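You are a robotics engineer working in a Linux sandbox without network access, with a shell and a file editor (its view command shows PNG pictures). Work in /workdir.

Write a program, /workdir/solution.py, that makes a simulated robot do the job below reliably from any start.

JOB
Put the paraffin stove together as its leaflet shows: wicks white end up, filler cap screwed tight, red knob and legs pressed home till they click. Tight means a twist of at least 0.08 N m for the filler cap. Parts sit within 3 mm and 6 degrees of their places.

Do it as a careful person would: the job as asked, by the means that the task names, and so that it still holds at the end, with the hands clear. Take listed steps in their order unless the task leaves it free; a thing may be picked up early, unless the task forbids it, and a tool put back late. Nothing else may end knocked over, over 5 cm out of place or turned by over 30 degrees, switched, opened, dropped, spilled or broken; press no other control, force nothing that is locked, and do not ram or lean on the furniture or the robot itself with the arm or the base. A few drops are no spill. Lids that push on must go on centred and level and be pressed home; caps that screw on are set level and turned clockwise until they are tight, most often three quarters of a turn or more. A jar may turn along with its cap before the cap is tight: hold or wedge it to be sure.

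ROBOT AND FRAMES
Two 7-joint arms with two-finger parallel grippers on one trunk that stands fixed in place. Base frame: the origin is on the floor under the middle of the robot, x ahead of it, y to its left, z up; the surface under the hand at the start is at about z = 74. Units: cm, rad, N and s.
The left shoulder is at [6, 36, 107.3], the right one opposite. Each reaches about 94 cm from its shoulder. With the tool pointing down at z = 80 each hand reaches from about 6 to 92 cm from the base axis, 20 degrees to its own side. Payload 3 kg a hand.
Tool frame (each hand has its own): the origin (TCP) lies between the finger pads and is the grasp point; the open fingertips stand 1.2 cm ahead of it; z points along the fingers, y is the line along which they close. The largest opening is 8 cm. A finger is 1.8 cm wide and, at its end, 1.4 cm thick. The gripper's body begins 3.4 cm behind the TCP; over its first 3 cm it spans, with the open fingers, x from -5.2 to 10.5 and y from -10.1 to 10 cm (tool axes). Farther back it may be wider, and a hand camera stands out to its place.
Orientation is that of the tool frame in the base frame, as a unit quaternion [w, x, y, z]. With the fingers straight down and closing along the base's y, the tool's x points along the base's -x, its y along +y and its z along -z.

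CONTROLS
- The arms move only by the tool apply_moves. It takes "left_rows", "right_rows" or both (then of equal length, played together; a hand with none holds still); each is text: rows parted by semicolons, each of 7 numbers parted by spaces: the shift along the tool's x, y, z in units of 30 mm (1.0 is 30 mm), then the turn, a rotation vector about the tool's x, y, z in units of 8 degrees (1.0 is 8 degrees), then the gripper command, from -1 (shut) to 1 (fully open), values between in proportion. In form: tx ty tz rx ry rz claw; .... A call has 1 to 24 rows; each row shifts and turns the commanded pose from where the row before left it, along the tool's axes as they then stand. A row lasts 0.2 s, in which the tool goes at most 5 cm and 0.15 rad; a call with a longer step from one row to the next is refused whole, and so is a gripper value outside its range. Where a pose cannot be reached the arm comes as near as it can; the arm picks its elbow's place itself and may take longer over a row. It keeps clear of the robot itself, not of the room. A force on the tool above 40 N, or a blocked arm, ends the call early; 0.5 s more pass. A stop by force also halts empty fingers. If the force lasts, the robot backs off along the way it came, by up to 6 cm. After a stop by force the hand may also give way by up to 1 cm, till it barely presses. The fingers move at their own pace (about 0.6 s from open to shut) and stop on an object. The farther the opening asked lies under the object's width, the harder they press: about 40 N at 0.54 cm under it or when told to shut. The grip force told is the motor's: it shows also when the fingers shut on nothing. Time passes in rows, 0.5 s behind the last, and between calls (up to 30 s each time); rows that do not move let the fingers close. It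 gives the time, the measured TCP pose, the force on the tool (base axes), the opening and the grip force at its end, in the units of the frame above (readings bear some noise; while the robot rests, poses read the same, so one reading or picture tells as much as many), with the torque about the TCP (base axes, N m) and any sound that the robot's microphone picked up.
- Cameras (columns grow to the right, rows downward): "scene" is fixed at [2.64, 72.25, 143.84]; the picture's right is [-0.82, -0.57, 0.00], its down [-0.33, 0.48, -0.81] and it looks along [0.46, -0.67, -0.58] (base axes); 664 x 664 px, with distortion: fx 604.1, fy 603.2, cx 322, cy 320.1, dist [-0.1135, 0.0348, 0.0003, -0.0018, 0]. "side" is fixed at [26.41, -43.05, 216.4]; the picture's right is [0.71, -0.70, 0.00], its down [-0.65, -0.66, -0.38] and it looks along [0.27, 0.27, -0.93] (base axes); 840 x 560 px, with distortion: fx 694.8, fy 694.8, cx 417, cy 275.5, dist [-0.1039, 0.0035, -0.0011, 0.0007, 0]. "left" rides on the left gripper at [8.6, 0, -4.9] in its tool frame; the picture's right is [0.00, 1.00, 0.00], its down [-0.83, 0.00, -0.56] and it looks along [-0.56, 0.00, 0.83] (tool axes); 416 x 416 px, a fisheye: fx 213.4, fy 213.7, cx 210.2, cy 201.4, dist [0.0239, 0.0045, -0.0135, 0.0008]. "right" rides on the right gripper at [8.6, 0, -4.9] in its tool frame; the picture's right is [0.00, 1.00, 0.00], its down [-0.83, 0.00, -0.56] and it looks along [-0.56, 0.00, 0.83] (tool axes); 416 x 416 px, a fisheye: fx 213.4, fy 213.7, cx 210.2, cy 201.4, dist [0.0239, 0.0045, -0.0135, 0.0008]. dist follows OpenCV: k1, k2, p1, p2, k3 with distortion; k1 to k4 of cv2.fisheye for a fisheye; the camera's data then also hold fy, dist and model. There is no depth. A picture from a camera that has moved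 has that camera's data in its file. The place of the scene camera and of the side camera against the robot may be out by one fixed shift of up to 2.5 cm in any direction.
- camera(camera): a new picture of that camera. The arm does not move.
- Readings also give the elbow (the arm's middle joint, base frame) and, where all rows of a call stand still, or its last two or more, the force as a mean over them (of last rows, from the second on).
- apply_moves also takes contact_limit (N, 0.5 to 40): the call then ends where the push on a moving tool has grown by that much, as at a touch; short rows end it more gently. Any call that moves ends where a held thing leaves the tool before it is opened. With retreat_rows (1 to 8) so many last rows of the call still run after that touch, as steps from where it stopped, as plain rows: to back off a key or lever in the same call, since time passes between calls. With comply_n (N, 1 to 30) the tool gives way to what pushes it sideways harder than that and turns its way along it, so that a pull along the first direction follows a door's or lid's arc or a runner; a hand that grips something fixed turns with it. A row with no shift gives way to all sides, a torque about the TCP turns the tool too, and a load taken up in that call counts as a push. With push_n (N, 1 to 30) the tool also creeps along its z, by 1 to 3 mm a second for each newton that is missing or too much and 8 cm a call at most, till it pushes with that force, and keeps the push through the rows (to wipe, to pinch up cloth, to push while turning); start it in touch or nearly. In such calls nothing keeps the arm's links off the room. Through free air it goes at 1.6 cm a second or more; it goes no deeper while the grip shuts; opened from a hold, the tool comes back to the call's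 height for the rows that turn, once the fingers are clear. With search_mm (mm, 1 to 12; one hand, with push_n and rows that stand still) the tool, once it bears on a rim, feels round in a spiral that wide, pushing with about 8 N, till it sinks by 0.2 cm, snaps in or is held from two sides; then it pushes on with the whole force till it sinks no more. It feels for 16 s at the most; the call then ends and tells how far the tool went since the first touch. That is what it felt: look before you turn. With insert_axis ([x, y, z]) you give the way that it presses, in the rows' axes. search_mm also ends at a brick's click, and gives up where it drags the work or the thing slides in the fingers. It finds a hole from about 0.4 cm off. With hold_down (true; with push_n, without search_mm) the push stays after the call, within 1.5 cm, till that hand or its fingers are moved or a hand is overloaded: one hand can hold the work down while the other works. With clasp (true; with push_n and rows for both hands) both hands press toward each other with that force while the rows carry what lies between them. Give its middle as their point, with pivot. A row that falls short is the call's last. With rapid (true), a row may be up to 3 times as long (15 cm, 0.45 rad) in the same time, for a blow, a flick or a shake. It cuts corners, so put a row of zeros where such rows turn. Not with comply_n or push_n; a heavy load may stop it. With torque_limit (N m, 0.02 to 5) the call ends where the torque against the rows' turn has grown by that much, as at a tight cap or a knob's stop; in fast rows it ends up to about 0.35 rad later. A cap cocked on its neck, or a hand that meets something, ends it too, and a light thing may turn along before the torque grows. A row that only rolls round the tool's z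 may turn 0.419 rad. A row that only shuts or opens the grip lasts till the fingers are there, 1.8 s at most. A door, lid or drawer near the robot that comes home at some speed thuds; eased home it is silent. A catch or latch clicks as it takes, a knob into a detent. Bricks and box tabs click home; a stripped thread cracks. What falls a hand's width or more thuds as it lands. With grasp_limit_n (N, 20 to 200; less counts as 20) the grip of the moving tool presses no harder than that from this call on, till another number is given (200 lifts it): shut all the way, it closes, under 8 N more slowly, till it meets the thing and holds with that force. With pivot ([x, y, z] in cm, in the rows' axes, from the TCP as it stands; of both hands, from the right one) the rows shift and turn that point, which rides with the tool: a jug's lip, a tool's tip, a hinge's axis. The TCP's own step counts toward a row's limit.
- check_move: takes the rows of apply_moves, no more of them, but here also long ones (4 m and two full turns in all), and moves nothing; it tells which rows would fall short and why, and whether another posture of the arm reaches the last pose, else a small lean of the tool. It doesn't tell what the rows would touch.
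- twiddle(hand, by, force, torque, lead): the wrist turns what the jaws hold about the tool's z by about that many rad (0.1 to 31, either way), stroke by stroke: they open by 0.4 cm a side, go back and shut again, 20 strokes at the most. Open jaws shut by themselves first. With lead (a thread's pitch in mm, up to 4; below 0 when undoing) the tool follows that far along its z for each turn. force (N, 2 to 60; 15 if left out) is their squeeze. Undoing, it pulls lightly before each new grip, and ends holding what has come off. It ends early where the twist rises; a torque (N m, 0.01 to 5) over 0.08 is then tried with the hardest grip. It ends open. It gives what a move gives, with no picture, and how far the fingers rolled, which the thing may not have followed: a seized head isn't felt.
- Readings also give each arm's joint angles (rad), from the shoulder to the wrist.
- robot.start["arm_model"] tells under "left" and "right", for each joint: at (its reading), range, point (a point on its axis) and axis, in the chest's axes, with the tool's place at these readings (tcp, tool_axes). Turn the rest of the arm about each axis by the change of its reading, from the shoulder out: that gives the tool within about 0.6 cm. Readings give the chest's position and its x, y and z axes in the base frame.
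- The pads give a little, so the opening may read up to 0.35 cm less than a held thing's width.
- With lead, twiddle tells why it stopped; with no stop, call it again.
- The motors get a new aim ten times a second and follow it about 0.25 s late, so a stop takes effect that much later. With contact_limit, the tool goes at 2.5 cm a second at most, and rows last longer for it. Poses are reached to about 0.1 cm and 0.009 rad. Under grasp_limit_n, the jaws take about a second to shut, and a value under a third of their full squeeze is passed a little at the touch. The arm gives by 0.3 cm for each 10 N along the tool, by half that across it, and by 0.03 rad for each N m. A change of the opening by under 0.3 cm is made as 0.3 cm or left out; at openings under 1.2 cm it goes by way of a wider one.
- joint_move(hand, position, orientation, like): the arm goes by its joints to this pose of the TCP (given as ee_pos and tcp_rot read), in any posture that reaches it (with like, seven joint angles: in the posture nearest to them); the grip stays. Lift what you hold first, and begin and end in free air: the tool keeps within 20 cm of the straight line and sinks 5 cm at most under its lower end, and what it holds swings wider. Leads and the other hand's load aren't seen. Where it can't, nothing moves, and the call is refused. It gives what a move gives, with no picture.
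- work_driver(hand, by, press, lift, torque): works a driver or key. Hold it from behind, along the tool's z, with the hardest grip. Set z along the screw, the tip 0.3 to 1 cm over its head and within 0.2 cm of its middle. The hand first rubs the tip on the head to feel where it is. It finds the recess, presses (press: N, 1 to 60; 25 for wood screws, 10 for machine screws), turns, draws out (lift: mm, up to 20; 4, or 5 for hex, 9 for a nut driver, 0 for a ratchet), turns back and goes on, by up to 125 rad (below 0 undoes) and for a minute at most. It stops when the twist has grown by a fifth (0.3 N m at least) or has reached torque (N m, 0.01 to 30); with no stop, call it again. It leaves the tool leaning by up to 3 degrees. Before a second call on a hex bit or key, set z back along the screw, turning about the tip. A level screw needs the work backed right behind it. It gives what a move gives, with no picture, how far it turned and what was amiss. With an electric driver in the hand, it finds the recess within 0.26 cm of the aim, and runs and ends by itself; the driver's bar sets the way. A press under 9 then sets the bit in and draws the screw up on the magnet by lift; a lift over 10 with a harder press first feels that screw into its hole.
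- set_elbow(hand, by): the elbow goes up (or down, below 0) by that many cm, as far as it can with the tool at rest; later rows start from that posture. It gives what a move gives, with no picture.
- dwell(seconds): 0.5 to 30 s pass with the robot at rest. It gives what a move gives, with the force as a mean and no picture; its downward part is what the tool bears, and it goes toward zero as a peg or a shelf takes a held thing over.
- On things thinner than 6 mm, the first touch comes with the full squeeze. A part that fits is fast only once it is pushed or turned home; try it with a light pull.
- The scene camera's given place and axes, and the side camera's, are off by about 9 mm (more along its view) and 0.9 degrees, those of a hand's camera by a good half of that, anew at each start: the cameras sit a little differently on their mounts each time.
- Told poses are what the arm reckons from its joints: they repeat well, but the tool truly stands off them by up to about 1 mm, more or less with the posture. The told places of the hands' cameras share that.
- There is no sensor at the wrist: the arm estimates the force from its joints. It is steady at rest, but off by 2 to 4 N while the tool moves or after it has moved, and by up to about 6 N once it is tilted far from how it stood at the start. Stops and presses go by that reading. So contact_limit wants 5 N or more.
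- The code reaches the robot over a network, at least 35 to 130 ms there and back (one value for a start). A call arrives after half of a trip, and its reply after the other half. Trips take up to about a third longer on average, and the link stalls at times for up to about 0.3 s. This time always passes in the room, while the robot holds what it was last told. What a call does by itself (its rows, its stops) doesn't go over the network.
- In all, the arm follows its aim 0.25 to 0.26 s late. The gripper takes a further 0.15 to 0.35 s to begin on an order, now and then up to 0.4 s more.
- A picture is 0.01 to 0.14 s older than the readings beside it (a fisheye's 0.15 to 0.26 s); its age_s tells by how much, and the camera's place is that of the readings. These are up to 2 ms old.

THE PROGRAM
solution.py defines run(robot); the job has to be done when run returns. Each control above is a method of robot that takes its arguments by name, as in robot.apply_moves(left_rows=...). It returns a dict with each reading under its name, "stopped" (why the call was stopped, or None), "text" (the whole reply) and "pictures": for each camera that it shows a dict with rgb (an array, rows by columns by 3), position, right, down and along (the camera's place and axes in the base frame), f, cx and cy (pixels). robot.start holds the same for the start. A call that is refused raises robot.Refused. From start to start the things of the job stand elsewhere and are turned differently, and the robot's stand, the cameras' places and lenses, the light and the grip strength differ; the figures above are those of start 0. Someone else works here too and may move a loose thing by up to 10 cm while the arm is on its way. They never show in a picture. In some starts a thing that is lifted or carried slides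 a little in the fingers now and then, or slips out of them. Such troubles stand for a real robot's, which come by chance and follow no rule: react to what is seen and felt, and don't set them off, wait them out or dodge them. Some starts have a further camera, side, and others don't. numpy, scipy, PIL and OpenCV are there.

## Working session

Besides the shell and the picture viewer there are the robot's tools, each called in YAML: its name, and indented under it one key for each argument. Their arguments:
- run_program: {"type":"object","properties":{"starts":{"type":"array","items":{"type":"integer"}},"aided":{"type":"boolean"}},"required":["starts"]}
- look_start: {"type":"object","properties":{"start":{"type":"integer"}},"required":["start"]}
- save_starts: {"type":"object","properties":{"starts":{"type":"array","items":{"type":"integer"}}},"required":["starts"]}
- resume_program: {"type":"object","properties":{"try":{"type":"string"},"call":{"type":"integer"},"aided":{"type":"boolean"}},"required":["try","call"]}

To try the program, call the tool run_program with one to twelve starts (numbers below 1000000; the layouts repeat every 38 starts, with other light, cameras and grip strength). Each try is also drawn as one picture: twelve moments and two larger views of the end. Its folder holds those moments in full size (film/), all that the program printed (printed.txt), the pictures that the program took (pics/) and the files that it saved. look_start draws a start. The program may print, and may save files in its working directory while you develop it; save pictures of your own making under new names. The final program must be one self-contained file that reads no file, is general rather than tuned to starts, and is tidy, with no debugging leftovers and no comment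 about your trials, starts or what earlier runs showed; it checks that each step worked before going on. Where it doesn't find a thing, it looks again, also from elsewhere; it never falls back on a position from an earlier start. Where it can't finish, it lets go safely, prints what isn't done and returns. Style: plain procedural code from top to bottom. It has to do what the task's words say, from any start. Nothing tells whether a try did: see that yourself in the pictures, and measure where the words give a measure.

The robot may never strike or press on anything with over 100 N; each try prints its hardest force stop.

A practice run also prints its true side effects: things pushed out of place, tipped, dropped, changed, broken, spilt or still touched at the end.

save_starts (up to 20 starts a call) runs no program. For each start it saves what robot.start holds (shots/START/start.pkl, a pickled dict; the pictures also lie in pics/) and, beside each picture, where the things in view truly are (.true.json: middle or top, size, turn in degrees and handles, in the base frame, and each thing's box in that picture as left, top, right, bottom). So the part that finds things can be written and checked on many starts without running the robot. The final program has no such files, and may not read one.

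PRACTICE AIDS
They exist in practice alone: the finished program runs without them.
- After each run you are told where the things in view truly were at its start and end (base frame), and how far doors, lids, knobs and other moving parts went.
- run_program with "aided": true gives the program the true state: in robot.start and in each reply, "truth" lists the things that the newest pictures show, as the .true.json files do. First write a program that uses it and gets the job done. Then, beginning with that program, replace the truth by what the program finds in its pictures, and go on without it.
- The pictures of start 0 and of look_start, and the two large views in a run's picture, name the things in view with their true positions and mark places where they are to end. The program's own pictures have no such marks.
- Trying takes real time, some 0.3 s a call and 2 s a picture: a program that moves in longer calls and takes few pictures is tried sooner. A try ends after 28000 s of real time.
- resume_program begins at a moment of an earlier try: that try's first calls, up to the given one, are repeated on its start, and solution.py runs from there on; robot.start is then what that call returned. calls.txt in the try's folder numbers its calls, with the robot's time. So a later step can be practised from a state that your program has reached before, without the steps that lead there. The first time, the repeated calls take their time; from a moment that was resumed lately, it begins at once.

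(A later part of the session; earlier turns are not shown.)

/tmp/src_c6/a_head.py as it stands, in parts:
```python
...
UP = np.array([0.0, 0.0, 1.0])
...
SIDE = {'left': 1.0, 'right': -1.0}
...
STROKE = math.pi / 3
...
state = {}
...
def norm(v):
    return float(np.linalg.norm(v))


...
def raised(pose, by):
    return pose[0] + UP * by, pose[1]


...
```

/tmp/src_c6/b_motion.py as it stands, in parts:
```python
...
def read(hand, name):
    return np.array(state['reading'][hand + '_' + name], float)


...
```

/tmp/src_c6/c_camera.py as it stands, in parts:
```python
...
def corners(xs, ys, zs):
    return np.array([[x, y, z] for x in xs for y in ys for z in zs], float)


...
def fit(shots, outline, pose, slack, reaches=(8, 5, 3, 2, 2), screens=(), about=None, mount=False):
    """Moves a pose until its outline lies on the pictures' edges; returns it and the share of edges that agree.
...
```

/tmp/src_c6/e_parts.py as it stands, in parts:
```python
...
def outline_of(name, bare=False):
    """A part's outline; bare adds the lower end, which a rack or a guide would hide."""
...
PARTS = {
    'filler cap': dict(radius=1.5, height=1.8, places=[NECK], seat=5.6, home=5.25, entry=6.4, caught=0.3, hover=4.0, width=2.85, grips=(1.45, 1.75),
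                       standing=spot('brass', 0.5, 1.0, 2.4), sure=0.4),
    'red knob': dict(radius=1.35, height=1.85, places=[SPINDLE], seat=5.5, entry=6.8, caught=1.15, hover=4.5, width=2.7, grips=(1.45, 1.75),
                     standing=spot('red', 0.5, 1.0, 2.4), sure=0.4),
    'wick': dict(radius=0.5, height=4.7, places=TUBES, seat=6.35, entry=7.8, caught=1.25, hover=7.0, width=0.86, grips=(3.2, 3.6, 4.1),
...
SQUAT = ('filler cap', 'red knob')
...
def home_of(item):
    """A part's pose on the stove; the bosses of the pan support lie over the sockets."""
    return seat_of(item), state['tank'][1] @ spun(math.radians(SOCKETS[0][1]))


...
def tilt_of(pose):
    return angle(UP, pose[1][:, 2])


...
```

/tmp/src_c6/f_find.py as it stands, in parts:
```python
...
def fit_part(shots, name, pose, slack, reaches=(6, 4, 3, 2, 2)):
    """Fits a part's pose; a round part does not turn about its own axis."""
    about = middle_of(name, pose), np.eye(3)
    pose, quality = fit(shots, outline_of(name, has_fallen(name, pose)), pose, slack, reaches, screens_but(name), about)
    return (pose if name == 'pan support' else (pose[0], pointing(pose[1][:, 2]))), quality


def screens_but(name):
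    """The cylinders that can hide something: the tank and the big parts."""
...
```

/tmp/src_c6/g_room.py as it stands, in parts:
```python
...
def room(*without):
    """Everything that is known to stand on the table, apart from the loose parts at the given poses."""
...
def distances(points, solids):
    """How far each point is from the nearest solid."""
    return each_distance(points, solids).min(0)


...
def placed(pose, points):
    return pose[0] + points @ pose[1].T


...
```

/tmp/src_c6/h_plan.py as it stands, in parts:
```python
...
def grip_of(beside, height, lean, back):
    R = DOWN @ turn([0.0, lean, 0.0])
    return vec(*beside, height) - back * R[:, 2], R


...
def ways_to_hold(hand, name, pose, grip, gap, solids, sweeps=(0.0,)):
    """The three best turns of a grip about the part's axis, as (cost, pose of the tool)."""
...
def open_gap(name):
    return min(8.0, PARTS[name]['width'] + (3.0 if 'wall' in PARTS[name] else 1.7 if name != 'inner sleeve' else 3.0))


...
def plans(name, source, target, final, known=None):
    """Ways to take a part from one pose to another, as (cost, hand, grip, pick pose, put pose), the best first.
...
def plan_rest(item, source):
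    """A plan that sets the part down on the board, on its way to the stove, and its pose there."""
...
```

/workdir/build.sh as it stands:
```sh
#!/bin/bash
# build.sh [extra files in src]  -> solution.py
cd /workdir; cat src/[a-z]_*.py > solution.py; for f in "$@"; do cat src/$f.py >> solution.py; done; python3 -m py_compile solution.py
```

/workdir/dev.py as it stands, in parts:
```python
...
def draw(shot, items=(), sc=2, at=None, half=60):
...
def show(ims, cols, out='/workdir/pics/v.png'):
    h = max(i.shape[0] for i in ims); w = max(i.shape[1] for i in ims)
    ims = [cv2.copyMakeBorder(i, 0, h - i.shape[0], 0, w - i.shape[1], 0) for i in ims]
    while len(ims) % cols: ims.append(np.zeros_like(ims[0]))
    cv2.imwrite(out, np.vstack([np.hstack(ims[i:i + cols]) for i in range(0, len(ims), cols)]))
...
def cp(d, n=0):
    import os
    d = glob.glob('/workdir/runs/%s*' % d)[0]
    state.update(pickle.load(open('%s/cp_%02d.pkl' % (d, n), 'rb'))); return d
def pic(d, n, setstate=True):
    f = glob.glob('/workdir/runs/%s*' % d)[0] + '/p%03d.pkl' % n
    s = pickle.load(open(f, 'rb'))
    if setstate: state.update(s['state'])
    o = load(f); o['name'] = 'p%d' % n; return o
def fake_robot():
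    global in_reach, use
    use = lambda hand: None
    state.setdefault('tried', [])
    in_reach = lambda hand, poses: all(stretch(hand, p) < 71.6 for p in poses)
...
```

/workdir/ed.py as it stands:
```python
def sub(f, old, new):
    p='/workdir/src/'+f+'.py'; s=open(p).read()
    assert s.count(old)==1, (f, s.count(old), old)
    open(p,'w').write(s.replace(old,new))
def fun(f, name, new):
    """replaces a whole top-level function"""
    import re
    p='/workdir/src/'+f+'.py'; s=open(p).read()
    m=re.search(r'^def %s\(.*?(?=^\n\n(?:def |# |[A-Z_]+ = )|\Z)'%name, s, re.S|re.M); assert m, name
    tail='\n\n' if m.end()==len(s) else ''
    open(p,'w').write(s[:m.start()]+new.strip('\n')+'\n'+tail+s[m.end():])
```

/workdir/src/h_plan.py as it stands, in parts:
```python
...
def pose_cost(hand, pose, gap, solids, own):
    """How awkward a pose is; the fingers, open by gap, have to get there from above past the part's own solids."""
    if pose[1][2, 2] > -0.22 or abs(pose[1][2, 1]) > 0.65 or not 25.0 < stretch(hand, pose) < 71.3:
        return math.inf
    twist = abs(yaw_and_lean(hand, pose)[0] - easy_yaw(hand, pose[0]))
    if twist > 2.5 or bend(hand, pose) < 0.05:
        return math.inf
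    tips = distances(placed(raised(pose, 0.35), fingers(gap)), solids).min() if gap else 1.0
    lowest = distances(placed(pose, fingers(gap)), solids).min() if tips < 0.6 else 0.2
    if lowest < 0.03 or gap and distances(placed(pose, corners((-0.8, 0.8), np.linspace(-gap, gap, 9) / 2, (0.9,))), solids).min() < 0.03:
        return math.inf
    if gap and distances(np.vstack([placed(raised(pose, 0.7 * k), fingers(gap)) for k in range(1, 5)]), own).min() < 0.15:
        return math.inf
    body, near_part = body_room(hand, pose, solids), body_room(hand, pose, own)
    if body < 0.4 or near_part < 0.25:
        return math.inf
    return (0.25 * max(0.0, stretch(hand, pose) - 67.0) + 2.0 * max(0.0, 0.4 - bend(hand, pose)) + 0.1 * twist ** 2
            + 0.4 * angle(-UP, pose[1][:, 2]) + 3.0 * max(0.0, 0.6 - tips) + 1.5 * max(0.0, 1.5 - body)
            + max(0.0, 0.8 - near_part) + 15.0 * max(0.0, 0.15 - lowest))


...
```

run_program:
  starts: [0,7,11,12,13,15]
  aided: true

```text
start 0: the program ran to its end; ended at 252 s after 113 calls; force stops 0; side effects: none; picture: runs/031_start0/film.png
truly, at the start (base frame, cm): stove tank middle [68.9, 7.3, 79.1], turned -3.0 degrees; wick middle [46.1, -14.4, 77.5], turned -93.0 degrees; wick middle [45.9, -18.4, 77.5], turned -93.0 degrees; wick middle [45.7, -22.4, 77.5], turned -93.0 degrees; wick middle [45.5, -26.4, 77.5], turned -93.0 degrees; wick middle [51.1, -14.6, 77.5], turned -93.0 degrees; wick middle [50.9, -18.6, 77.5], turned -93.0 degrees; wick middle [50.7, -22.6, 77.5], turned -93.0 degrees; heat shield middle [60.5, -33.1, 80.0], turned -178.0 degrees; wick middle [50.5, -26.6, 77.5], turned -93.0 degrees; inner flame sleeve middle [79.2, -31.7, 76.8], turned -96.0 degrees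; outer flame sleeve middle [68.5, -16.5, 79.3], turned -93.0 degrees; pan support middle [69.6, 34.3, 76.6], turned -21.0 degrees; stove leg middle [48.9, 36.5, 81.5], turned -93.0 degrees; stove leg middle [48.7, 31.0, 81.5], turned -93.0 degrees; filler cap middle [43.4, 36.3, 75.6], turned 132.0 degrees
truly, at the end (base frame, cm): stove tank middle [68.9, 7.4, 79.1], turned -2.0 degrees; wick middle [46.1, -14.4, 77.5], turned -93.0 degrees; wick middle [45.9, -18.4, 77.5], turned -93.0 degrees; wick middle [45.7, -22.4, 77.5], turned -93.0 degrees; wick middle [45.5, -26.4, 77.5], turned -93.0 degrees; wick middle [51.1, -14.6, 77.5], turned -93.0 degrees; wick middle [50.9, -18.6, 77.5], turned -93.0 degrees; wick middle [50.7, -22.6, 77.5], turned -93.0 degrees; heat shield middle [60.5, -33.1, 80.0], turned -178.0 degrees; wick middle [50.5, -26.6, 77.5], turned -93.0 degrees; inner flame sleeve middle [79.2, -31.7, 76.8], turned -96.0 degrees; outer flame sleeve middle [68.5, -16.5, 79.3], turned -93.0 degrees; pan support middle [69.6, 34.3, 76.6], turned -21.0 degrees; stove leg middle [48.9, 36.5, 81.5], turned -93.0 degrees; stove leg middle [48.7, 31.0, 81.5], turned -93.0 degrees; filler cap middle [76.4, 0.5, 81.7], turned -124.0 degrees
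Trying again: the filler cap is out of reach
Trying again: the filler cap is out of reach
Trying again: the filler cap is out of reach
Stopped: too many tries have failed
Not done: red knob, wick, inner sleeve, outer sleeve, heat shield, leg, pan support

start 7: the program ran to its end; ended at 182 s after 87 calls; force stops 0; side effects: none; picture: runs/031_start7/film.png
truly, at the start (base frame, cm): stove tank middle [52.4, 16.5, 79.1], turned -92.0 degrees; wick middle [42.8, -0.7, 77.5], turned -92.0 degrees; wick middle [42.7, -4.7, 77.5], turned -92.0 degrees; wick middle [42.5, -8.7, 77.5], turned -92.0 degrees; wick middle [42.4, -12.7, 77.5], turned -92.0 degrees; wick middle [47.8, -0.8, 77.5], turned -92.0 degrees; wick middle [47.7, -4.8, 77.5], turned -92.0 degrees; wick middle [47.5, -8.8, 77.5], turned -92.0 degrees; heat shield middle [62.8, -24.2, 80.0], turned -44.0 degrees; wick middle [47.4, -12.8, 77.5], turned -92.0 degrees; inner flame sleeve middle [47.4, -25.7, 79.5], turned 93.0 degrees; outer flame sleeve middle [62.4, -3.3, 79.3], turned 172.0 degrees; pan support middle [63.7, 53.1, 76.6], turned -159.0 degrees; stove leg middle [45.0, 50.3, 81.5], turned -92.0 degrees; stove leg middle [44.8, 44.8, 81.5], turned -92.0 degrees; filler cap middle [44.2, 32.0, 76.1], turned -28.0 degrees
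truly, at the end (base frame, cm): stove tank middle [52.3, 16.5, 79.1], turned -93.0 degrees; wick middle [42.8, -0.7, 77.5], turned -92.0 degrees; wick middle [42.7, -4.7, 77.5], turned -92.0 degrees; wick middle [42.5, -8.7, 77.5], turned -92.0 degrees; wick middle [42.4, -12.7, 77.5], turned -92.0 degrees; wick middle [47.8, -0.8, 77.5], turned -92.0 degrees; wick middle [47.7, -4.8, 77.5], turned -92.0 degrees; wick middle [47.5, -8.8, 77.5], turned -92.0 degrees; heat shield middle [62.8, -24.2, 80.0], turned -44.0 degrees; wick middle [47.4, -12.8, 77.5], turned -92.0 degrees; inner flame sleeve middle [47.4, -25.7, 79.5], turned 93.0 degrees; outer flame sleeve middle [62.4, -3.3, 79.3], turned 172.0 degrees; pan support middle [63.7, 53.1, 76.6], turned -159.0 degrees; stove leg middle [45.0, 50.3, 81.5], turned -92.0 degrees; stove leg middle [44.8, 44.8, 81.5], turned -92.0 degrees; filler cap middle [45.4, 9.0, 81.7], turned -87.0 degrees
Trying again: the filler cap is out of reach
Trying again: the filler cap is out of reach
Trying again: the filler cap is out of reach
Stopped: too many tries have failed
Not done: red knob, wick, inner sleeve, outer sleeve, heat shield, leg, pan support

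start 11: the program ran to its end; ended at 184 s after 86 calls; force stops 0; side effects: none; picture: runs/031_start11/film.png
truly, at the start (base frame, cm): stove tank middle [54.5, 9.8, 79.1], turned -91.0 degrees; wick middle [45.1, -7.5, 77.5], turned -91.0 degrees; wick middle [45.0, -11.5, 77.5], turned -91.0 degrees; wick middle [44.9, -15.5, 77.5], turned -91.0 degrees; wick middle [44.9, -19.5, 77.5], turned -91.0 degrees; wick middle [50.1, -7.6, 77.5], turned -91.0 degrees; wick middle [50.0, -11.6, 77.5], turned -91.0 degrees; wick middle [49.9, -15.6, 77.5], turned -91.0 degrees; heat shield middle [56.7, -32.3, 80.0], turned -91.0 degrees; wick middle [49.9, -19.6, 77.5], turned -91.0 degrees; inner flame sleeve middle [40.8, -39.4, 76.8], turned 177.0 degrees; outer flame sleeve middle [64.0, -12.8, 79.3], turned 160.0 degrees; pan support middle [72.0, 41.3, 76.6], turned 76.0 degrees; stove leg middle [46.7, 43.5, 81.5], turned -91.0 degrees; stove leg middle [46.6, 38.0, 81.5], turned -91.0 degrees; filler cap middle [44.0, 32.2, 76.1], turned -71.0 degrees
truly, at the end (base frame, cm): stove tank middle [54.5, 9.8, 79.1], turned -91.0 degrees; wick middle [45.1, -7.5, 77.5], turned -91.0 degrees; wick middle [45.0, -11.5, 77.5], turned -91.0 degrees; wick middle [44.9, -15.5, 77.5], turned -91.0 degrees; wick middle [44.9, -19.5, 77.5], turned -91.0 degrees; wick middle [50.1, -7.6, 77.5], turned -91.0 degrees; wick middle [50.0, -11.6, 77.5], turned -91.0 degrees; wick middle [49.9, -15.6, 77.5], turned -91.0 degrees; heat shield middle [56.7, -32.3, 80.0], turned -91.0 degrees; wick middle [49.9, -19.6, 77.5], turned -91.0 degrees; inner flame sleeve middle [40.8, -39.4, 76.8], turned 177.0 degrees; outer flame sleeve middle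 [64.0, -12.8, 79.3], turned 160.0 degrees; pan support middle [72.0, 41.3, 76.6], turned 76.0 degrees; stove leg middle [46.7, 43.5, 81.5], turned -91.0 degrees; stove leg middle [46.6, 38.0, 81.5], turned -91.0 degrees; filler cap middle [47.8, 2.1, 81.7], turned -105.0 degrees
Trying again: the filler cap is out of reach
Trying again: the filler cap is out of reach
Trying again: the filler cap is out of reach
Stopped: too many tries have failed
Not done: red knob, wick, inner sleeve, outer sleeve, heat shield, leg, pan support

start 12: the program ran to its end; ended at 193 s after 90 calls; force stops 0; side effects: none; picture: runs/031_start12/film.png
truly, at the start (base frame, cm): stove tank middle [51.3, 5.2, 79.1], turned -88.0 degrees; wick middle [42.9, -12.6, 77.5], turned -88.0 degrees; wick middle [43.0, -16.6, 77.5], turned -88.0 degrees; wick middle [43.1, -20.6, 77.5], turned -88.0 degrees; wick middle [43.3, -24.6, 77.5], turned -88.0 degrees; wick middle [47.9, -12.5, 77.5], turned -88.0 degrees; wick middle [48.0, -16.5, 77.5], turned -88.0 degrees; wick middle [48.1, -20.5, 77.5], turned -88.0 degrees; heat shield middle [66.0, -37.7, 79.8], turned 40.0 degrees; wick middle [48.3, -24.5, 77.5], turned -88.0 degrees; inner flame sleeve middle [48.3, -43.5, 76.8], turned 3.0 degrees; outer flame sleeve middle [72.5, 7.9, 79.1], turned 15.0 degrees; pan support middle [55.5, 45.9, 76.6], turned 3.0 degrees; stove leg middle [41.7, 38.4, 81.5], turned -88.0 degrees; stove leg middle [41.9, 32.9, 81.5], turned -88.0 degrees; filler cap middle [39.7, 27.7, 76.1], turned -88.0 degrees
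truly, at the end (base frame, cm): stove tank middle [51.3, 5.1, 79.1], turned -88.0 degrees; wick middle [42.9, -12.6, 77.5], turned -88.0 degrees; wick middle [43.0, -16.6, 77.5], turned -88.0 degrees; wick middle [43.1, -20.6, 77.5], turned -88.0 degrees; wick middle [43.3, -24.6, 77.5], turned -88.0 degrees; wick middle [47.9, -12.5, 77.5], turned -88.0 degrees; wick middle [48.0, -16.5, 77.5], turned -88.0 degrees; wick middle [48.1, -20.5, 77.5], turned -88.0 degrees; heat shield middle [66.0, -37.7, 79.8], turned 40.0 degrees; wick middle [48.3, -24.5, 77.5], turned -88.0 degrees; inner flame sleeve middle [48.3, -43.5, 76.8], turned 3.0 degrees; outer flame sleeve middle [72.5, 7.9, 79.1], turned 15.0 degrees; pan support middle [55.5, 45.9, 76.6], turned 3.0 degrees; stove leg middle [41.7, 38.4, 81.5], turned -88.0 degrees; stove leg middle [41.9, 32.9, 81.5], turned -88.0 degrees; filler cap middle [45.0, -2.9, 81.7], turned 136.0 degrees
Trying again: the filler cap is out of reach
Trying again: the filler cap is out of reach
Trying again: the filler cap is out of reach
Stopped: too many tries have failed
Not done: red knob, wick, inner sleeve, outer sleeve, heat shield, leg, pan support

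start 13: the program ran to its end; ended at 188 s after 88 calls; force stops 0; side effects: none; picture: runs/031_start13/film.png
truly, at the start (base frame, cm): stove tank middle [44.9, 10.4, 79.1], turned -90.0 degrees; wick middle [35.8, -7.1, 77.5], turned -90.0 degrees; wick middle [35.8, -11.1, 77.5], turned -90.0 degrees; wick middle [35.8, -15.1, 77.5], turned -90.0 degrees; wick middle [35.7, -19.1, 77.5], turned -90.0 degrees; wick middle [40.8, -7.1, 77.5], turned -90.0 degrees; wick middle [40.8, -11.1, 77.5], turned -90.0 degrees; wick middle [40.8, -15.1, 77.5], turned -90.0 degrees; heat shield middle [61.8, -32.3, 79.5], turned -48.0 degrees; wick middle [40.7, -19.1, 77.5], turned -90.0 degrees; inner flame sleeve middle [40.5, -25.1, 79.5], turned 162.0 degrees; outer flame sleeve middle [50.3, -11.5, 79.3], turned 23.0 degrees; pan support middle [60.1, 46.3, 76.5], turned 106.0 degrees; stove leg middle [36.6, 43.9, 81.5], turned -90.0 degrees; stove leg middle [36.5, 38.4, 81.5], turned -90.0 degrees; filler cap middle [35.6, 27.0, 76.1], turned -120.0 degrees
truly, at the end (base frame, cm): stove tank middle [44.9, 10.4, 79.1], turned -90.0 degrees; wick middle [35.8, -7.1, 77.5], turned -90.0 degrees; wick middle [35.8, -11.1, 77.5], turned -90.0 degrees; wick middle [35.8, -15.1, 77.5], turned -90.0 degrees; wick middle [35.7, -19.1, 77.5], turned -90.0 degrees; wick middle [40.8, -7.1, 77.5], turned -90.0 degrees; wick middle [40.8, -11.1, 77.5], turned -90.0 degrees; wick middle [40.8, -15.1, 77.5], turned -90.0 degrees; heat shield middle [61.8, -32.3, 79.5], turned -48.0 degrees; wick middle [40.7, -19.1, 77.5], turned -90.0 degrees; inner flame sleeve middle [40.5, -25.1, 79.5], turned 162.0 degrees; outer flame sleeve middle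 [50.3, -11.5, 79.3], turned 23.0 degrees; pan support middle [60.1, 46.3, 76.5], turned 106.0 degrees; stove leg middle [36.6, 43.9, 81.5], turned -90.0 degrees; stove leg middle [36.5, 38.4, 81.5], turned -90.0 degrees; filler cap middle [38.3, 2.6, 81.7], turned 164.0 degrees
Trying again: the filler cap is out of reach
Trying again: the filler cap is out of reach
Trying again: the filler cap is out of reach
Stopped: too many tries have failed
Not done: red knob, wick, inner sleeve, outer sleeve, heat shield, leg, pan support

start 15: the program ran to its end; ended at 255 s after 114 calls; force stops 0; side effects: none; picture: runs/031_start15/film.png
truly, at the start (base frame, cm): stove tank middle [67.9, 6.4, 79.1], turned -88.0 degrees; wick middle [59.6, -11.4, 77.5], turned -88.0 degrees; wick middle [59.8, -15.4, 77.5], turned -88.0 degrees; wick middle [59.9, -19.4, 77.5], turned -88.0 degrees; wick middle [60.1, -23.4, 77.5], turned -88.0 degrees; wick middle [64.6, -11.2, 77.5], turned -88.0 degrees; wick middle [64.8, -15.2, 77.5], turned -88.0 degrees; wick middle [64.9, -19.2, 77.5], turned -88.0 degrees; heat shield middle [84.0, -27.4, 80.0], turned -91.0 degrees; wick middle [65.1, -23.2, 77.5], turned -88.0 degrees; inner flame sleeve middle [60.3, -35.3, 79.5], turned -22.0 degrees; outer flame sleeve middle [82.1, -11.5, 79.3], turned -88.0 degrees; pan support middle [80.0, 34.2, 76.6], turned -85.0 degrees; stove leg middle [58.0, 39.5, 81.5], turned -88.0 degrees; stove leg middle [58.2, 34.1, 81.5], turned -88.0 degrees; filler cap middle [52.2, 39.1, 75.5], turned -84.0 degrees
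truly, at the end (base frame, cm): stove tank middle [67.9, 6.4, 79.1], turned -88.0 degrees; wick middle [59.6, -11.4, 77.5], turned -88.0 degrees; wick middle [59.8, -15.4, 77.5], turned -88.0 degrees; wick middle [59.9, -19.4, 77.5], turned -88.0 degrees; wick middle [60.1, -23.4, 77.5], turned -88.0 degrees; wick middle [64.6, -11.2, 77.5], turned -88.0 degrees; wick middle [64.8, -15.2, 77.5], turned -88.0 degrees; wick middle [64.9, -19.2, 77.5], turned -88.0 degrees; heat shield middle [84.0, -27.4, 80.0], turned -91.0 degrees; wick middle [65.1, -23.2, 77.5], turned -88.0 degrees; inner flame sleeve middle [60.3, -35.3, 79.5], turned -22.0 degrees; outer flame sleeve middle [82.1, -11.5, 79.3], turned -88.0 degrees; pan support middle [80.0, 34.2, 76.6], turned -85.0 degrees; stove leg middle [58.0, 39.5, 81.5], turned -88.0 degrees; stove leg middle [58.2, 34.1, 81.5], turned -88.0 degrees; filler cap middle [61.7, -1.7, 81.7], turned 179.0 degrees
Trying again: the filler cap is out of reach
Trying again: the filler cap is out of reach
Trying again: the filler cap is out of reach
Stopped: too many tries have failed
Not done: red knob, wick, inner sleeve, outer sleeve, heat shield, leg, pan support
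```

```bash
cd /workdir; cat > /tmp/e.py <<'EOF'
exec(open('/workdir/ed.py').read())
sub('h_plan', """    if lowest < 0.03 or gap and distances(placed(pose, corners((-0.8, 0.8), np.linspace(-gap, gap, 9) / 2, (0.9,))), solids).min() < 0.03:
        return math.inf
""", """    inside = placed(pose, corners((-0.8, 0.8), np.linspace(-0.5, 0.5, 9) * (gap or 0.0), (0.9,)))
    if lowest < 0.03 or gap and ((distances(inside, solids) < 0.03) & (distances(inside, own) > 0.05)).any():
        return math.inf
""")
EOF
python3 /tmp/e.py; cat > reg.py <<'EOF'
# offline planner regression: reg.py RUN_PREFIX...
exec(open('/workdir/dev.py').read()); fake_robot()
def note(*a): pass
for d in sum((sorted(glob.glob('runs/%s*'%a)) for a in sys.argv[1:]),[]):
    cp(d[5:],0); state['tried']=[]; out=[]
    for item in [(name, k) for name in PARTS for k in range(len(PARTS[name]['places']))]:
        name=item[0]
        if not state['loose'][name]: out.append(name+' MISSING'); continue
        src=sorted(state['loose'][name],key=lambda p:round(norm(p[0]-state['tank'][0])))[0]
        f=plans(name,src,home_of(item),True) if not (name in SQUAT and tilt_of(src)>.1) else []
        if f: out.append('%.1f'%f[0][0])
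        else:
            o=plan_rest(item,src); out.append('%s:rest%.1f'%(name[:5],o[0][0][0]) if o else name+' NONE')
        state['loose'][name]=[p for p in state['loose'][name] if p is not src]; state['done'].add(item)
        if name=='filler cap':
            out.append('T%d'%sum(len(ways_to_hold(h,name,home_of(item),grip_of((0,0),z,0,0),open_gap(name),room(),(0,STROKE/2,STROKE))) for h in SIDE for z in (1.8,2.0)))
    print(d[5:],*out,flush=True)
EOF
time python3 reg.py 031
```

```text
031_start0 fille:rest2.9 T4 3.1 0.7 0.7 0.8 0.7 0.8 0.8 2.7 0.9 inner:rest4.8 0.7 0.5 0.7 0.5 0.5 0.8
031_start11 1.8 T4 0.9 0.8 0.7 0.7 0.7 0.8 0.7 0.8 0.8 2.0 0.6 0.5 0.5 0.5 0.6 0.8
031_start12 2.6 T4 1.1 0.8 0.7 0.7 0.7 0.8 0.7 0.8 0.8 4.2 0.9 0.6 0.5 0.6 0.7 0.7
031_start13 1.8 T4 5.8 2.2 0.7 2.3 0.6 2.3 0.7 2.5 1.9 0.7 0.6 0.6 1.2 1.1 1.0 0.7
031_start15 fille:rest6.3 T4 2.0 0.7 0.9 1.2 0.8 0.7 0.6 0.7 0.8 0.6 0.8 0.8 0.8 0.6 0.7 0.9
031_start7 2.7 T4 red k:rest6.2 0.7 0.7 0.7 0.6 0.7 0.7 0.7 0.7 0.6 0.7 0.6 0.5 0.6 0.6 0.7
real	1m40.775s
user	1m40.700s
sys	0m0.040s
```

```bash
cd /workdir; ./build.sh dbg
```

```text
(no output)
```

run_program:
  starts: [0,7,11,12,13,15]
  aided: true

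```text
start 0: the program ran to its end; ended at 1827 s after 880 calls; force stops 0; side effects: none; picture: runs/032_start0/film.png
truly, at the start (base frame, cm): stove tank middle [68.9, 7.3, 79.1], turned -3.0 degrees; wick middle [46.1, -14.4, 77.5], turned -93.0 degrees; wick middle [45.9, -18.4, 77.5], turned -93.0 degrees; wick middle [45.7, -22.4, 77.5], turned -93.0 degrees; wick middle [45.5, -26.4, 77.5], turned -93.0 degrees; wick middle [51.1, -14.6, 77.5], turned -93.0 degrees; wick middle [50.9, -18.6, 77.5], turned -93.0 degrees; wick middle [50.7, -22.6, 77.5], turned -93.0 degrees; heat shield middle [60.5, -33.1, 80.0], turned -178.0 degrees; wick middle [50.5, -26.6, 77.5], turned -93.0 degrees; inner flame sleeve middle [79.2, -31.7, 76.8], turned -96.0 degrees; outer flame sleeve middle [68.5, -16.5, 79.3], turned -93.0 degrees; pan support middle [69.6, 34.3, 76.6], turned -21.0 degrees; stove leg middle [48.9, 36.5, 81.5], turned -93.0 degrees; stove leg middle [48.7, 31.0, 81.5], turned -93.0 degrees; filler cap middle [43.4, 36.3, 75.6], turned 132.0 degrees
truly, at the end (base frame, cm): stove tank middle [69.0, 7.3, 79.1], turned -3.0 degrees; wick middle [70.7, 10.9, 83.9], turned -52.0 degrees; wick middle [65.5, 9.0, 83.9], turned -82.0 degrees; wick middle [67.3, 3.8, 83.9], turned -76.0 degrees; wick middle [72.5, 5.7, 83.9], turned -122.0 degrees; wick middle [72.7, 8.6, 83.9], turned -74.0 degrees; wick middle [67.6, 11.0, 83.9], turned -42.0 degrees; wick middle [65.3, 6.0, 83.9], turned -85.0 degrees; heat shield middle [69.0, 7.3, 86.3], turned -151.0 degrees; wick middle [70.3, 3.7, 83.9], turned 77.0 degrees; inner flame sleeve middle [69.1, 7.3, 85.9], turned -103.0 degrees; outer flame sleeve middle [69.0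, 7.3, 85.7], turned -78.0 degrees; pan support middle [69.0, 7.3, 92.9], turned -3.0 degrees; stove leg middle [61.2, 12.3, 86.7], turned -79.0 degrees; stove leg middle [77.2, 11.6, 86.7], turned -179.0 degrees; filler cap middle [76.5, 0.4, 81.4], turned -135.0 degrees
Trying again: the filler cap is not where it was
Trying again: the inner sleeve is not where it was
Trying again: the inner sleeve is not where it was
Trying again: the inner sleeve is not where it was
Trying again: the inner sleeve is not where it was
The stove is put together.

start 7: the program ran to its end; ended at 1232 s after 622 calls; force stops 0; side effects: none; picture: runs/032_start7/film.png
truly, at the start (base frame, cm): stove tank middle [52.4, 16.5, 79.1], turned -92.0 degrees; wick middle [42.8, -0.7, 77.5], turned -92.0 degrees; wick middle [42.7, -4.7, 77.5], turned -92.0 degrees; wick middle [42.5, -8.7, 77.5], turned -92.0 degrees; wick middle [42.4, -12.7, 77.5], turned -92.0 degrees; wick middle [47.8, -0.8, 77.5], turned -92.0 degrees; wick middle [47.7, -4.8, 77.5], turned -92.0 degrees; wick middle [47.5, -8.8, 77.5], turned -92.0 degrees; heat shield middle [62.8, -24.2, 80.0], turned -44.0 degrees; wick middle [47.4, -12.8, 77.5], turned -92.0 degrees; inner flame sleeve middle [47.4, -25.7, 79.5], turned 93.0 degrees; outer flame sleeve middle [62.4, -3.3, 79.3], turned 172.0 degrees; pan support middle [63.7, 53.1, 76.6], turned -159.0 degrees; stove leg middle [45.0, 50.3, 81.5], turned -92.0 degrees; stove leg middle [44.8, 44.8, 81.5], turned -92.0 degrees; filler cap middle [44.2, 32.0, 76.1], turned -28.0 degrees
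truly, at the end (base frame, cm): stove tank middle [52.4, 16.5, 79.1], turned -92.0 degrees; wick middle [56.0, 14.9, 83.9], turned -95.0 degrees; wick middle [54.0, 20.1, 83.9], turned -67.0 degrees; wick middle [48.8, 18.1, 83.9], turned -91.0 degrees; wick middle [50.8, 12.9, 83.9], turned -32.0 degrees; wick middle [53.8, 12.9, 83.9], turned -123.0 degrees; wick middle [56.1, 17.9, 83.9], turned -65.0 degrees; wick middle [51.1, 20.2, 83.9], turned -28.0 degrees; heat shield middle [52.4, 16.5, 86.3], turned -19.0 degrees; wick middle [48.8, 15.1, 83.9], turned -72.0 degrees; inner flame sleeve middle [52.5, 16.6, 85.9], turned 147.0 degrees; outer flame sleeve middle [52.5, 16.5, 85.7], turned -174.0 degrees; pan support middle [52.4, 16.5, 92.9], turned 148.0 degrees; stove leg middle [57.3, 24.3, 86.7], turned -148.0 degrees; stove leg middle [56.7, 8.4, 86.7], turned -108.0 degrees; filler cap middle [45.6, 8.9, 81.4], turned -88.0 degrees
The stove is put together.

start 11: the program ran to its end; ended at 1197 s after 598 calls; force stops 0; side effects: none; picture: runs/032_start11/film.png
truly, at the start (base frame, cm): stove tank middle [54.5, 9.8, 79.1], turned -91.0 degrees; wick middle [45.1, -7.5, 77.5], turned -91.0 degrees; wick middle [45.0, -11.5, 77.5], turned -91.0 degrees; wick middle [44.9, -15.5, 77.5], turned -91.0 degrees; wick middle [44.9, -19.5, 77.5], turned -91.0 degrees; wick middle [50.1, -7.6, 77.5], turned -91.0 degrees; wick middle [50.0, -11.6, 77.5], turned -91.0 degrees; wick middle [49.9, -15.6, 77.5], turned -91.0 degrees; heat shield middle [56.7, -32.3, 80.0], turned -91.0 degrees; wick middle [49.9, -19.6, 77.5], turned -91.0 degrees; inner flame sleeve middle [40.8, -39.4, 76.8], turned 177.0 degrees; outer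 flame sleeve middle [64.0, -12.8, 79.3], turned 160.0 degrees; pan support middle [72.0, 41.3, 76.6], turned 76.0 degrees; stove leg middle [46.7, 43.5, 81.5], turned -91.0 degrees; stove leg middle [46.6, 38.0, 81.5], turned -91.0 degrees; filler cap middle [44.0, 32.2, 76.1], turned -71.0 degrees
truly, at the end (base frame, cm): stove tank middle [54.5, 9.8, 79.1], turned -92.0 degrees; wick middle [58.0, 8.2, 83.9], turned -81.0 degrees; wick middle [56.1, 13.4, 83.9], turned -84.0 degrees; wick middle [50.9, 11.3, 83.9], turned -87.0 degrees; wick middle [52.9, 6.2, 83.9], turned -31.0 degrees; wick middle [55.9, 6.1, 83.9], turned -115.0 degrees; wick middle [58.2, 11.2, 83.9], turned -46.0 degrees; wick middle [53.1, 13.4, 83.9], turned -9.0 degrees; heat shield middle [54.5, 9.7, 86.3], turned -43.0 degrees; wick middle [50.8, 8.4, 83.9], turned -77.0 degrees; inner flame sleeve middle [54.5, 9.7, 85.9], turned 178.0 degrees; outer flame sleeve middle [54.6, 9.7, 85.7], turned 176.0 degrees; pan support middle [54.5, 9.8, 92.9], turned 28.0 degrees; stove leg middle [59.3, 17.6, 86.7], turned -144.0 degrees; stove leg middle [58.9, 1.7, 86.7], turned -108.0 degrees; filler cap middle [47.7, 2.1, 81.4], turned -99.0 degrees
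The stove is put together.

start 12: the program ran to its end; ended at 1378 s after 644 calls; force stops 0; side effects: none; picture: runs/032_start12/film.png
truly, at the start (base frame, cm): stove tank middle [51.3, 5.2, 79.1], turned -88.0 degrees; wick middle [42.9, -12.6, 77.5], turned -88.0 degrees; wick middle [43.0, -16.6, 77.5], turned -88.0 degrees; wick middle [43.1, -20.6, 77.5], turned -88.0 degrees; wick middle [43.3, -24.6, 77.5], turned -88.0 degrees; wick middle [47.9, -12.5, 77.5], turned -88.0 degrees; wick middle [48.0, -16.5, 77.5], turned -88.0 degrees; wick middle [48.1, -20.5, 77.5], turned -88.0 degrees; heat shield middle [66.0, -37.7, 79.8], turned 40.0 degrees; wick middle [48.3, -24.5, 77.5], turned -88.0 degrees; inner flame sleeve middle [48.3, -43.5, 76.8], turned 3.0 degrees; outer flame sleeve middle [72.5, 7.9, 79.1], turned 15.0 degrees; pan support middle [55.5, 45.9, 76.6], turned 3.0 degrees; stove leg middle [41.7, 38.4, 81.5], turned -88.0 degrees; stove leg middle [41.9, 32.9, 81.5], turned -88.0 degrees; filler cap middle [39.7, 27.7, 76.1], turned -88.0 degrees
truly, at the end (base frame, cm): stove tank middle [51.2, 5.1, 79.1], turned -88.0 degrees; wick middle [54.9, 3.7, 83.9], turned -36.0 degrees; wick middle [52.6, 8.7, 83.9], turned -50.0 degrees; wick middle [43.0, -20.6, 77.5], turned -86.0 degrees; wick middle [43.2, -24.6, 77.5], turned -88.0 degrees; wick middle [52.8, 1.5, 83.9], turned -79.0 degrees; wick middle [54.8, 6.7, 83.9], turned -68.0 degrees; wick middle [49.6, 8.6, 83.9], turned -25.0 degrees; heat shield middle [66.0, -37.8, 79.8], turned 40.0 degrees; wick middle [48.3, -24.5, 77.5], turned -89.0 degrees; inner flame sleeve middle [48.3, -43.5, 76.8], turned 3.0 degrees; outer flame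 sleeve middle [72.5, 7.8, 79.1], turned 15.0 degrees; pan support middle [55.5, 45.9, 76.6], turned 3.0 degrees; stove leg middle [41.7, 38.4, 81.5], turned -88.0 degrees; stove leg middle [41.9, 32.9, 81.5], turned -88.0 degrees; filler cap middle [44.9, -2.9, 81.4], turned 146.0 degrees
Trying again: the wick does not sit in its place
Trying again: the wick does not go into its place
Trying again: the wick does not go into its place
Trying again: the wick does not go into its place
Trying again: the wick does not go into its place
Stopped: too many tries have failed
Not done: wick, inner sleeve, outer sleeve, heat shield, leg, pan support

start 13: the program ran to its end; ended at 788 s after 331 calls; force stops 0; side effects: none; picture: runs/032_start13/film.png
truly, at the start (base frame, cm): stove tank middle [44.9, 10.4, 79.1], turned -90.0 degrees; wick middle [35.8, -7.1, 77.5], turned -90.0 degrees; wick middle [35.8, -11.1, 77.5], turned -90.0 degrees; wick middle [35.8, -15.1, 77.5], turned -90.0 degrees; wick middle [35.7, -19.1, 77.5], turned -90.0 degrees; wick middle [40.8, -7.1, 77.5], turned -90.0 degrees; wick middle [40.8, -11.1, 77.5], turned -90.0 degrees; wick middle [40.8, -15.1, 77.5], turned -90.0 degrees; heat shield middle [61.8, -32.3, 79.5], turned -48.0 degrees; wick middle [40.7, -19.1, 77.5], turned -90.0 degrees; inner flame sleeve middle [40.5, -25.1, 79.5], turned 162.0 degrees; outer flame sleeve middle [50.3, -11.5, 79.3], turned 23.0 degrees; pan support middle [60.1, 46.3, 76.5], turned 106.0 degrees; stove leg middle [36.6, 43.9, 81.5], turned -90.0 degrees; stove leg middle [36.5, 38.4, 81.5], turned -90.0 degrees; filler cap middle [35.6, 27.0, 76.1], turned -120.0 degrees
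truly, at the end (base frame, cm): stove tank middle [44.9, 10.4, 79.1], turned -90.0 degrees; wick middle [35.8, -7.1, 77.5], turned -90.0 degrees; wick middle [35.8, -11.1, 77.5], turned -90.0 degrees; wick middle [35.8, -15.1, 77.5], turned -90.0 degrees; wick middle [35.7, -19.1, 77.5], turned -90.0 degrees; wick middle [40.8, -7.1, 77.5], turned -90.0 degrees; wick middle [40.8, -11.1, 77.5], turned -90.0 degrees; wick middle [40.8, -15.1, 77.5], turned -90.0 degrees; heat shield middle [61.8, -32.3, 79.5], turned -48.0 degrees; wick middle [40.7, -19.1, 77.5], turned -90.0 degrees; inner flame sleeve middle [40.5, -25.1, 79.5], turned 162.0 degrees; outer flame sleeve middle [50.3, -11.5, 79.3], turned 23.0 degrees; pan support middle [60.1, 46.3, 76.5], turned 106.0 degrees; stove leg middle [36.6, 43.9, 81.5], turned -90.0 degrees; stove leg middle [36.5, 38.4, 81.5], turned -90.0 degrees; filler cap middle [38.4, 2.6, 81.4], turned -15.0 degrees
Trying again: the right hand did not get to its place
Passing over: the right hand did not get to its place
Passing over: the right hand did not get to its place
Passing over: the right hand did not get to its place
Passing over: the right hand did not get to its place
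Passing over: the right hand did not get to its place
Trying again: stopped in row 8 (right hand): the force on the tool changed by as much as was asked; the commanded pose now lies on the row's line, as far along as the tool got
Trying again: stopped in row 8 (right hand): the force on the tool changed by as much as was asked; the commanded pose now lies on the row's line, as far along as the tool got
Trying again: stopped in row 9 (right hand): the force on the tool changed by as much as was asked; the commanded pose now lies on the row's line, as far along as the tool got
Trying again: stopped in row 7 (right hand): the force on the tool changed by as much as was asked; the commanded pose now lies on the row's line, as far along as the tool got
Stopped: too many tries have failed
Not done: red knob, wick, inner sleeve, outer sleeve, heat shield, leg, pan support

start 15: the program ran to its end; ended at 1294 s after 647 calls; force stops 0; side effects: none; picture: runs/032_start15/film.png
truly, at the start (base frame, cm): stove tank middle [67.9, 6.4, 79.1], turned -88.0 degrees; wick middle [59.6, -11.4, 77.5], turned -88.0 degrees; wick middle [59.8, -15.4, 77.5], turned -88.0 degrees; wick middle [59.9, -19.4, 77.5], turned -88.0 degrees; wick middle [60.1, -23.4, 77.5], turned -88.0 degrees; wick middle [64.6, -11.2, 77.5], turned -88.0 degrees; wick middle [64.8, -15.2, 77.5], turned -88.0 degrees; wick middle [64.9, -19.2, 77.5], turned -88.0 degrees; heat shield middle [84.0, -27.4, 80.0], turned -91.0 degrees; wick middle [65.1, -23.2, 77.5], turned -88.0 degrees; inner flame sleeve middle [60.3, -35.3, 79.5], turned -22.0 degrees; outer flame sleeve middle [82.1, -11.5, 79.3], turned -88.0 degrees; pan support middle [80.0, 34.2, 76.6], turned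 -85.0 degrees; stove leg middle [58.0, 39.5, 81.5], turned -88.0 degrees; stove leg middle [58.2, 34.1, 81.5], turned -88.0 degrees; filler cap middle [52.2, 39.1, 75.5], turned -84.0 degrees
truly, at the end (base frame, cm): stove tank middle [67.9, 6.4, 79.1], turned -87.0 degrees; wick middle [71.6, 5.0, 83.9], turned -29.0 degrees; wick middle [69.2, 10.0, 83.9], turned -79.0 degrees; wick middle [64.3, 7.7, 83.9], turned -65.0 degrees; wick middle [66.6, 2.7, 83.9], turned 6.0 degrees; wick middle [69.6, 2.9, 83.9], turned -86.0 degrees; wick middle [71.5, 8.0, 83.9], turned -100.0 degrees; wick middle [66.3, 9.9, 83.9], turned -111.0 degrees; heat shield middle [67.9, 6.3, 86.3], turned -78.0 degrees; wick middle [64.4, 4.7, 83.9], turned -44.0 degrees; inner flame sleeve middle [68.0, 6.3, 85.9], turned 10.0 degrees; outer flame sleeve middle [67.9, 6.4, 85.7], turned -77.0 degrees; pan support middle [67.9, 6.4, 92.9], turned -87.0 degrees; stove leg middle [72.2, 14.5, 86.7], turned -148.0 degrees; stove leg middle [72.9, -1.4, 86.7], turned -104.0 degrees; filler cap middle [61.7, -1.7, 81.4], turned -167.0 degrees
Trying again: the outer sleeve is not where it was
The stove is put together.
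```

```bash
cd /workdir; python3 sm.py 032 9 | cut -c1-170; grep -B6 -m1 "TROUBLE" runs/032_start12/log.txt | cut -c1-170
```

```text
== 032_start0 done 17
  118 p23 rest: PLAN ('rest', array([46.9 , 11.67, 75.2 ])) right cost 2.94 src [43.97 36.24 74.81] tilt 0.60 grip [0.04 0. 1.7 ] lean 0.15 yaws 0.05 1.92 stretch 69.7 56
  203 p28 filler: pick filler cap [47.19 10.79 75.2 ] shift [ 0.23 -0.83 0. ] 0.02
  203 p28 filler: TROUBLE (('filler cap', 0),) the filler cap is not where it was
  327 p46 filler: home [-0.01 -0.05 -0.06] 0.015 0.72
  604 p64 wick: home [-0.03 -0.02 0.35] 0.007 0.53
  646 p69 wick: home [-0.03 -0.07 0.31] 0.004 0.45
  866 p94 wick: home [-0.02 -0.03 0.49] 0.007 0.58
  881 p96 wick: pick wick [ 45.52 -26.36 75.2 ] shift [ 0.03 0.03 -0. ] 0.35
  912 p100 wick: home [-0.02 0. 0.27] 0.002 0.63
== 032_start7 done 17
  168 p28 filler: home [-0.01 -0.01 -0.02] 0.006 0.81
  356 p36 rest: PLAN ('rest', array([ 41.64, -19.82, 75.2 ])) right cost 8.30 src [39.32 40.49 74.69] tilt 0.56 grip [-0.24 0. 1.89] lean 0.50 yaws 2.61 -1.22 stretch 70.
  795 p80 wick: home [-0.01 0. 0.34] 0.007 0.45
== 032_start11 done 17
  172 p28 filler: home [ 0. -0.02 -0.05] 0.008 0.76
  718 p76 wick: home [-0. 0.03 0.44] 0.006 0.56
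  800 p86 wick: end -1 0.0 0.225 0.34
  800 p86 wick: end -1 8.6 0.405 0.0
  811 p87 wick: end 1 0.0 0.2 0.0
  811 p87 wick: end 1 8.6 0.078 0.37
  811 p87 inner : PLAN ('inner sleeve', 0) right cost 2.00 src [ 40.98 -35.16 76.81] tilt 1.57 grip [0.71 0. 7.56] lean 1.10 yaws 1.47 2.07 stretch 33.6 66.4
  1037 p113 leg: home [-0.01 0.01 0.35] 0.002 0.71
== 032_start12 done 6
  177 p28 filler: home [-0.03 0.18 -0.12] 0.015 0.77
  607 p61 wick: home [ 0. -0.03 1.01] 0.009 0.56
  655 p67 wick: home [-0. 0.04 1.16] 0.009 0.56
  659 p68 wick: home [-0.03 0.05 1.22] 0.019 0.52
  659 p68 wick: TROUBLE (('wick', 4),) the wick does not sit in its place
  822 p93 wick: TROUBLE (('wick', 4),) the wick does not go into its place
  998 p115 wick: TROUBLE (('wick', 4),) the wick does not go into its place
  1115 p129 wick: pick wick [ 48.06 -24.83 75.2 ] shift [-0.1 -0.31 -0. ] 0.43
  1166 p137 wick: TROUBLE (('wick', 4),) the wick does not go into its place
== 032_start13 done 1
  173 p28 filler: home [-0.05 0.13 -0.04] 0.016 0.74
  386 p37 red kn: TROUBLE (('red knob', 0),) the right hand did not get to its place right hand out of reach, approached as far as the arm can: row 5 (row 5: the arm woul
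  493 p51 red kn: TROUBLE (('red knob', 0),) stopped in row 8 (right hand): the force on the tool changed by as much as was asked; the commanded pose now lies on the row'
  586 p65 red kn: TROUBLE (('red knob', 0),) stopped in row 8 (right hand): the force on the tool changed by as much as was asked; the commanded pose now lies on the row'
  686 p79 red kn: TROUBLE (('red knob', 0),) stopped in row 9 (right hand): the force on the tool changed by as much as was asked; the commanded pose now lies on the row'
  778 p93 red kn: TROUBLE (('red knob', 0),) stopped in row 7 (right hand): the force on the tool changed by as much as was asked; the commanded pose now lies on the row'
== 032_start15 done 17
  112 p23 rest: PLAN ('rest', array([58.97, -6.43, 75.2 ])) left cost 6.67 src [52.63 39.13 74.69] tilt 0.50 grip [0.12 0. 1.97] lean 0.50 yaws -0.18 -1.57 stretch 38.7 6
  244 p32 filler: home [-0.01 0.15 -0.06] 0.007 0.76
  516 p48 wick: spy over [([69.7, 3.0, 85.9], 0)] thought [69.64 2.79 85.84] [([67.9, 6.4, 79.1], -87.0)]
  916 p97 outer : pick outer sleeve [ 81.69 -11.68 75.19] shift [-0.45 -0.08 -0. ] 0.11
  916 p97 outer : TROUBLE (('outer sleeve', 0),) the outer sleeve is not where it was
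 655 p67 tank [51.24  5.1  75.22] shift [-0.    0.05  0.04] -0.0006 0.72
 655 p67 home [-0.    0.04  1.16] 0.009 0.56
 655 p67   spy end [([49.7, 8.7, 83.9], 0)] thought  [([51.3, 5.1, 79.1], -88.0)]
 659 p68 tank [51.26  5.08 75.2 ] shift [ 0.02 -0.02 -0.02] 0.0006 0.75
 659 p68 home [-0.03  0.05  1.22] 0.019 0.52
 659 p68   spy end [([49.7, 8.7, 83.9], 0)] thought  [([51.3, 5.1, 79.1], -88.0)]
 659 p68 TROUBLE (('wick', 4),) the wick does not sit in its place 
```

```bash
cd /workdir; python3 - <<'EOF'
exec(open('/workdir/dev.py').read())
s=pic('032_start12',68); shots=[pic('032_start12',n,False) for n in (66,67,68)]
home=home_of(('wick',4))
for z in (0,.7,1.4):
    p,q=fit_part(shots,'wick',raised(home,z),[0.2,0.2,0.3,0.03,0.03,0.03]); print(z,p[0]-home[0],q, [round(fit([t],outline_of('wick'),p,[1e-3]*6,(2,),screens_but('wick'))[1],2) for t in shots])
show([draw(t,[(outline_of('wick'),raised(home,z))],sc=5,at=home[0]+UP*3.5,half=38) for z in (0,1.2) for t in shots],3)
EOF
```

```text
0 [-0.023  0.026  0.119] 0.4086606743401044 [0.36, 0.4, 0.44]
0.7 [-0.004  0.009  1.075] 0.4559984595502076 [0.54, 0.49, 0.33]
1.4 [ 0.003 -0.013  1.2  ] 0.49028633540011435 [0.6, 0.36, 0.46]
```

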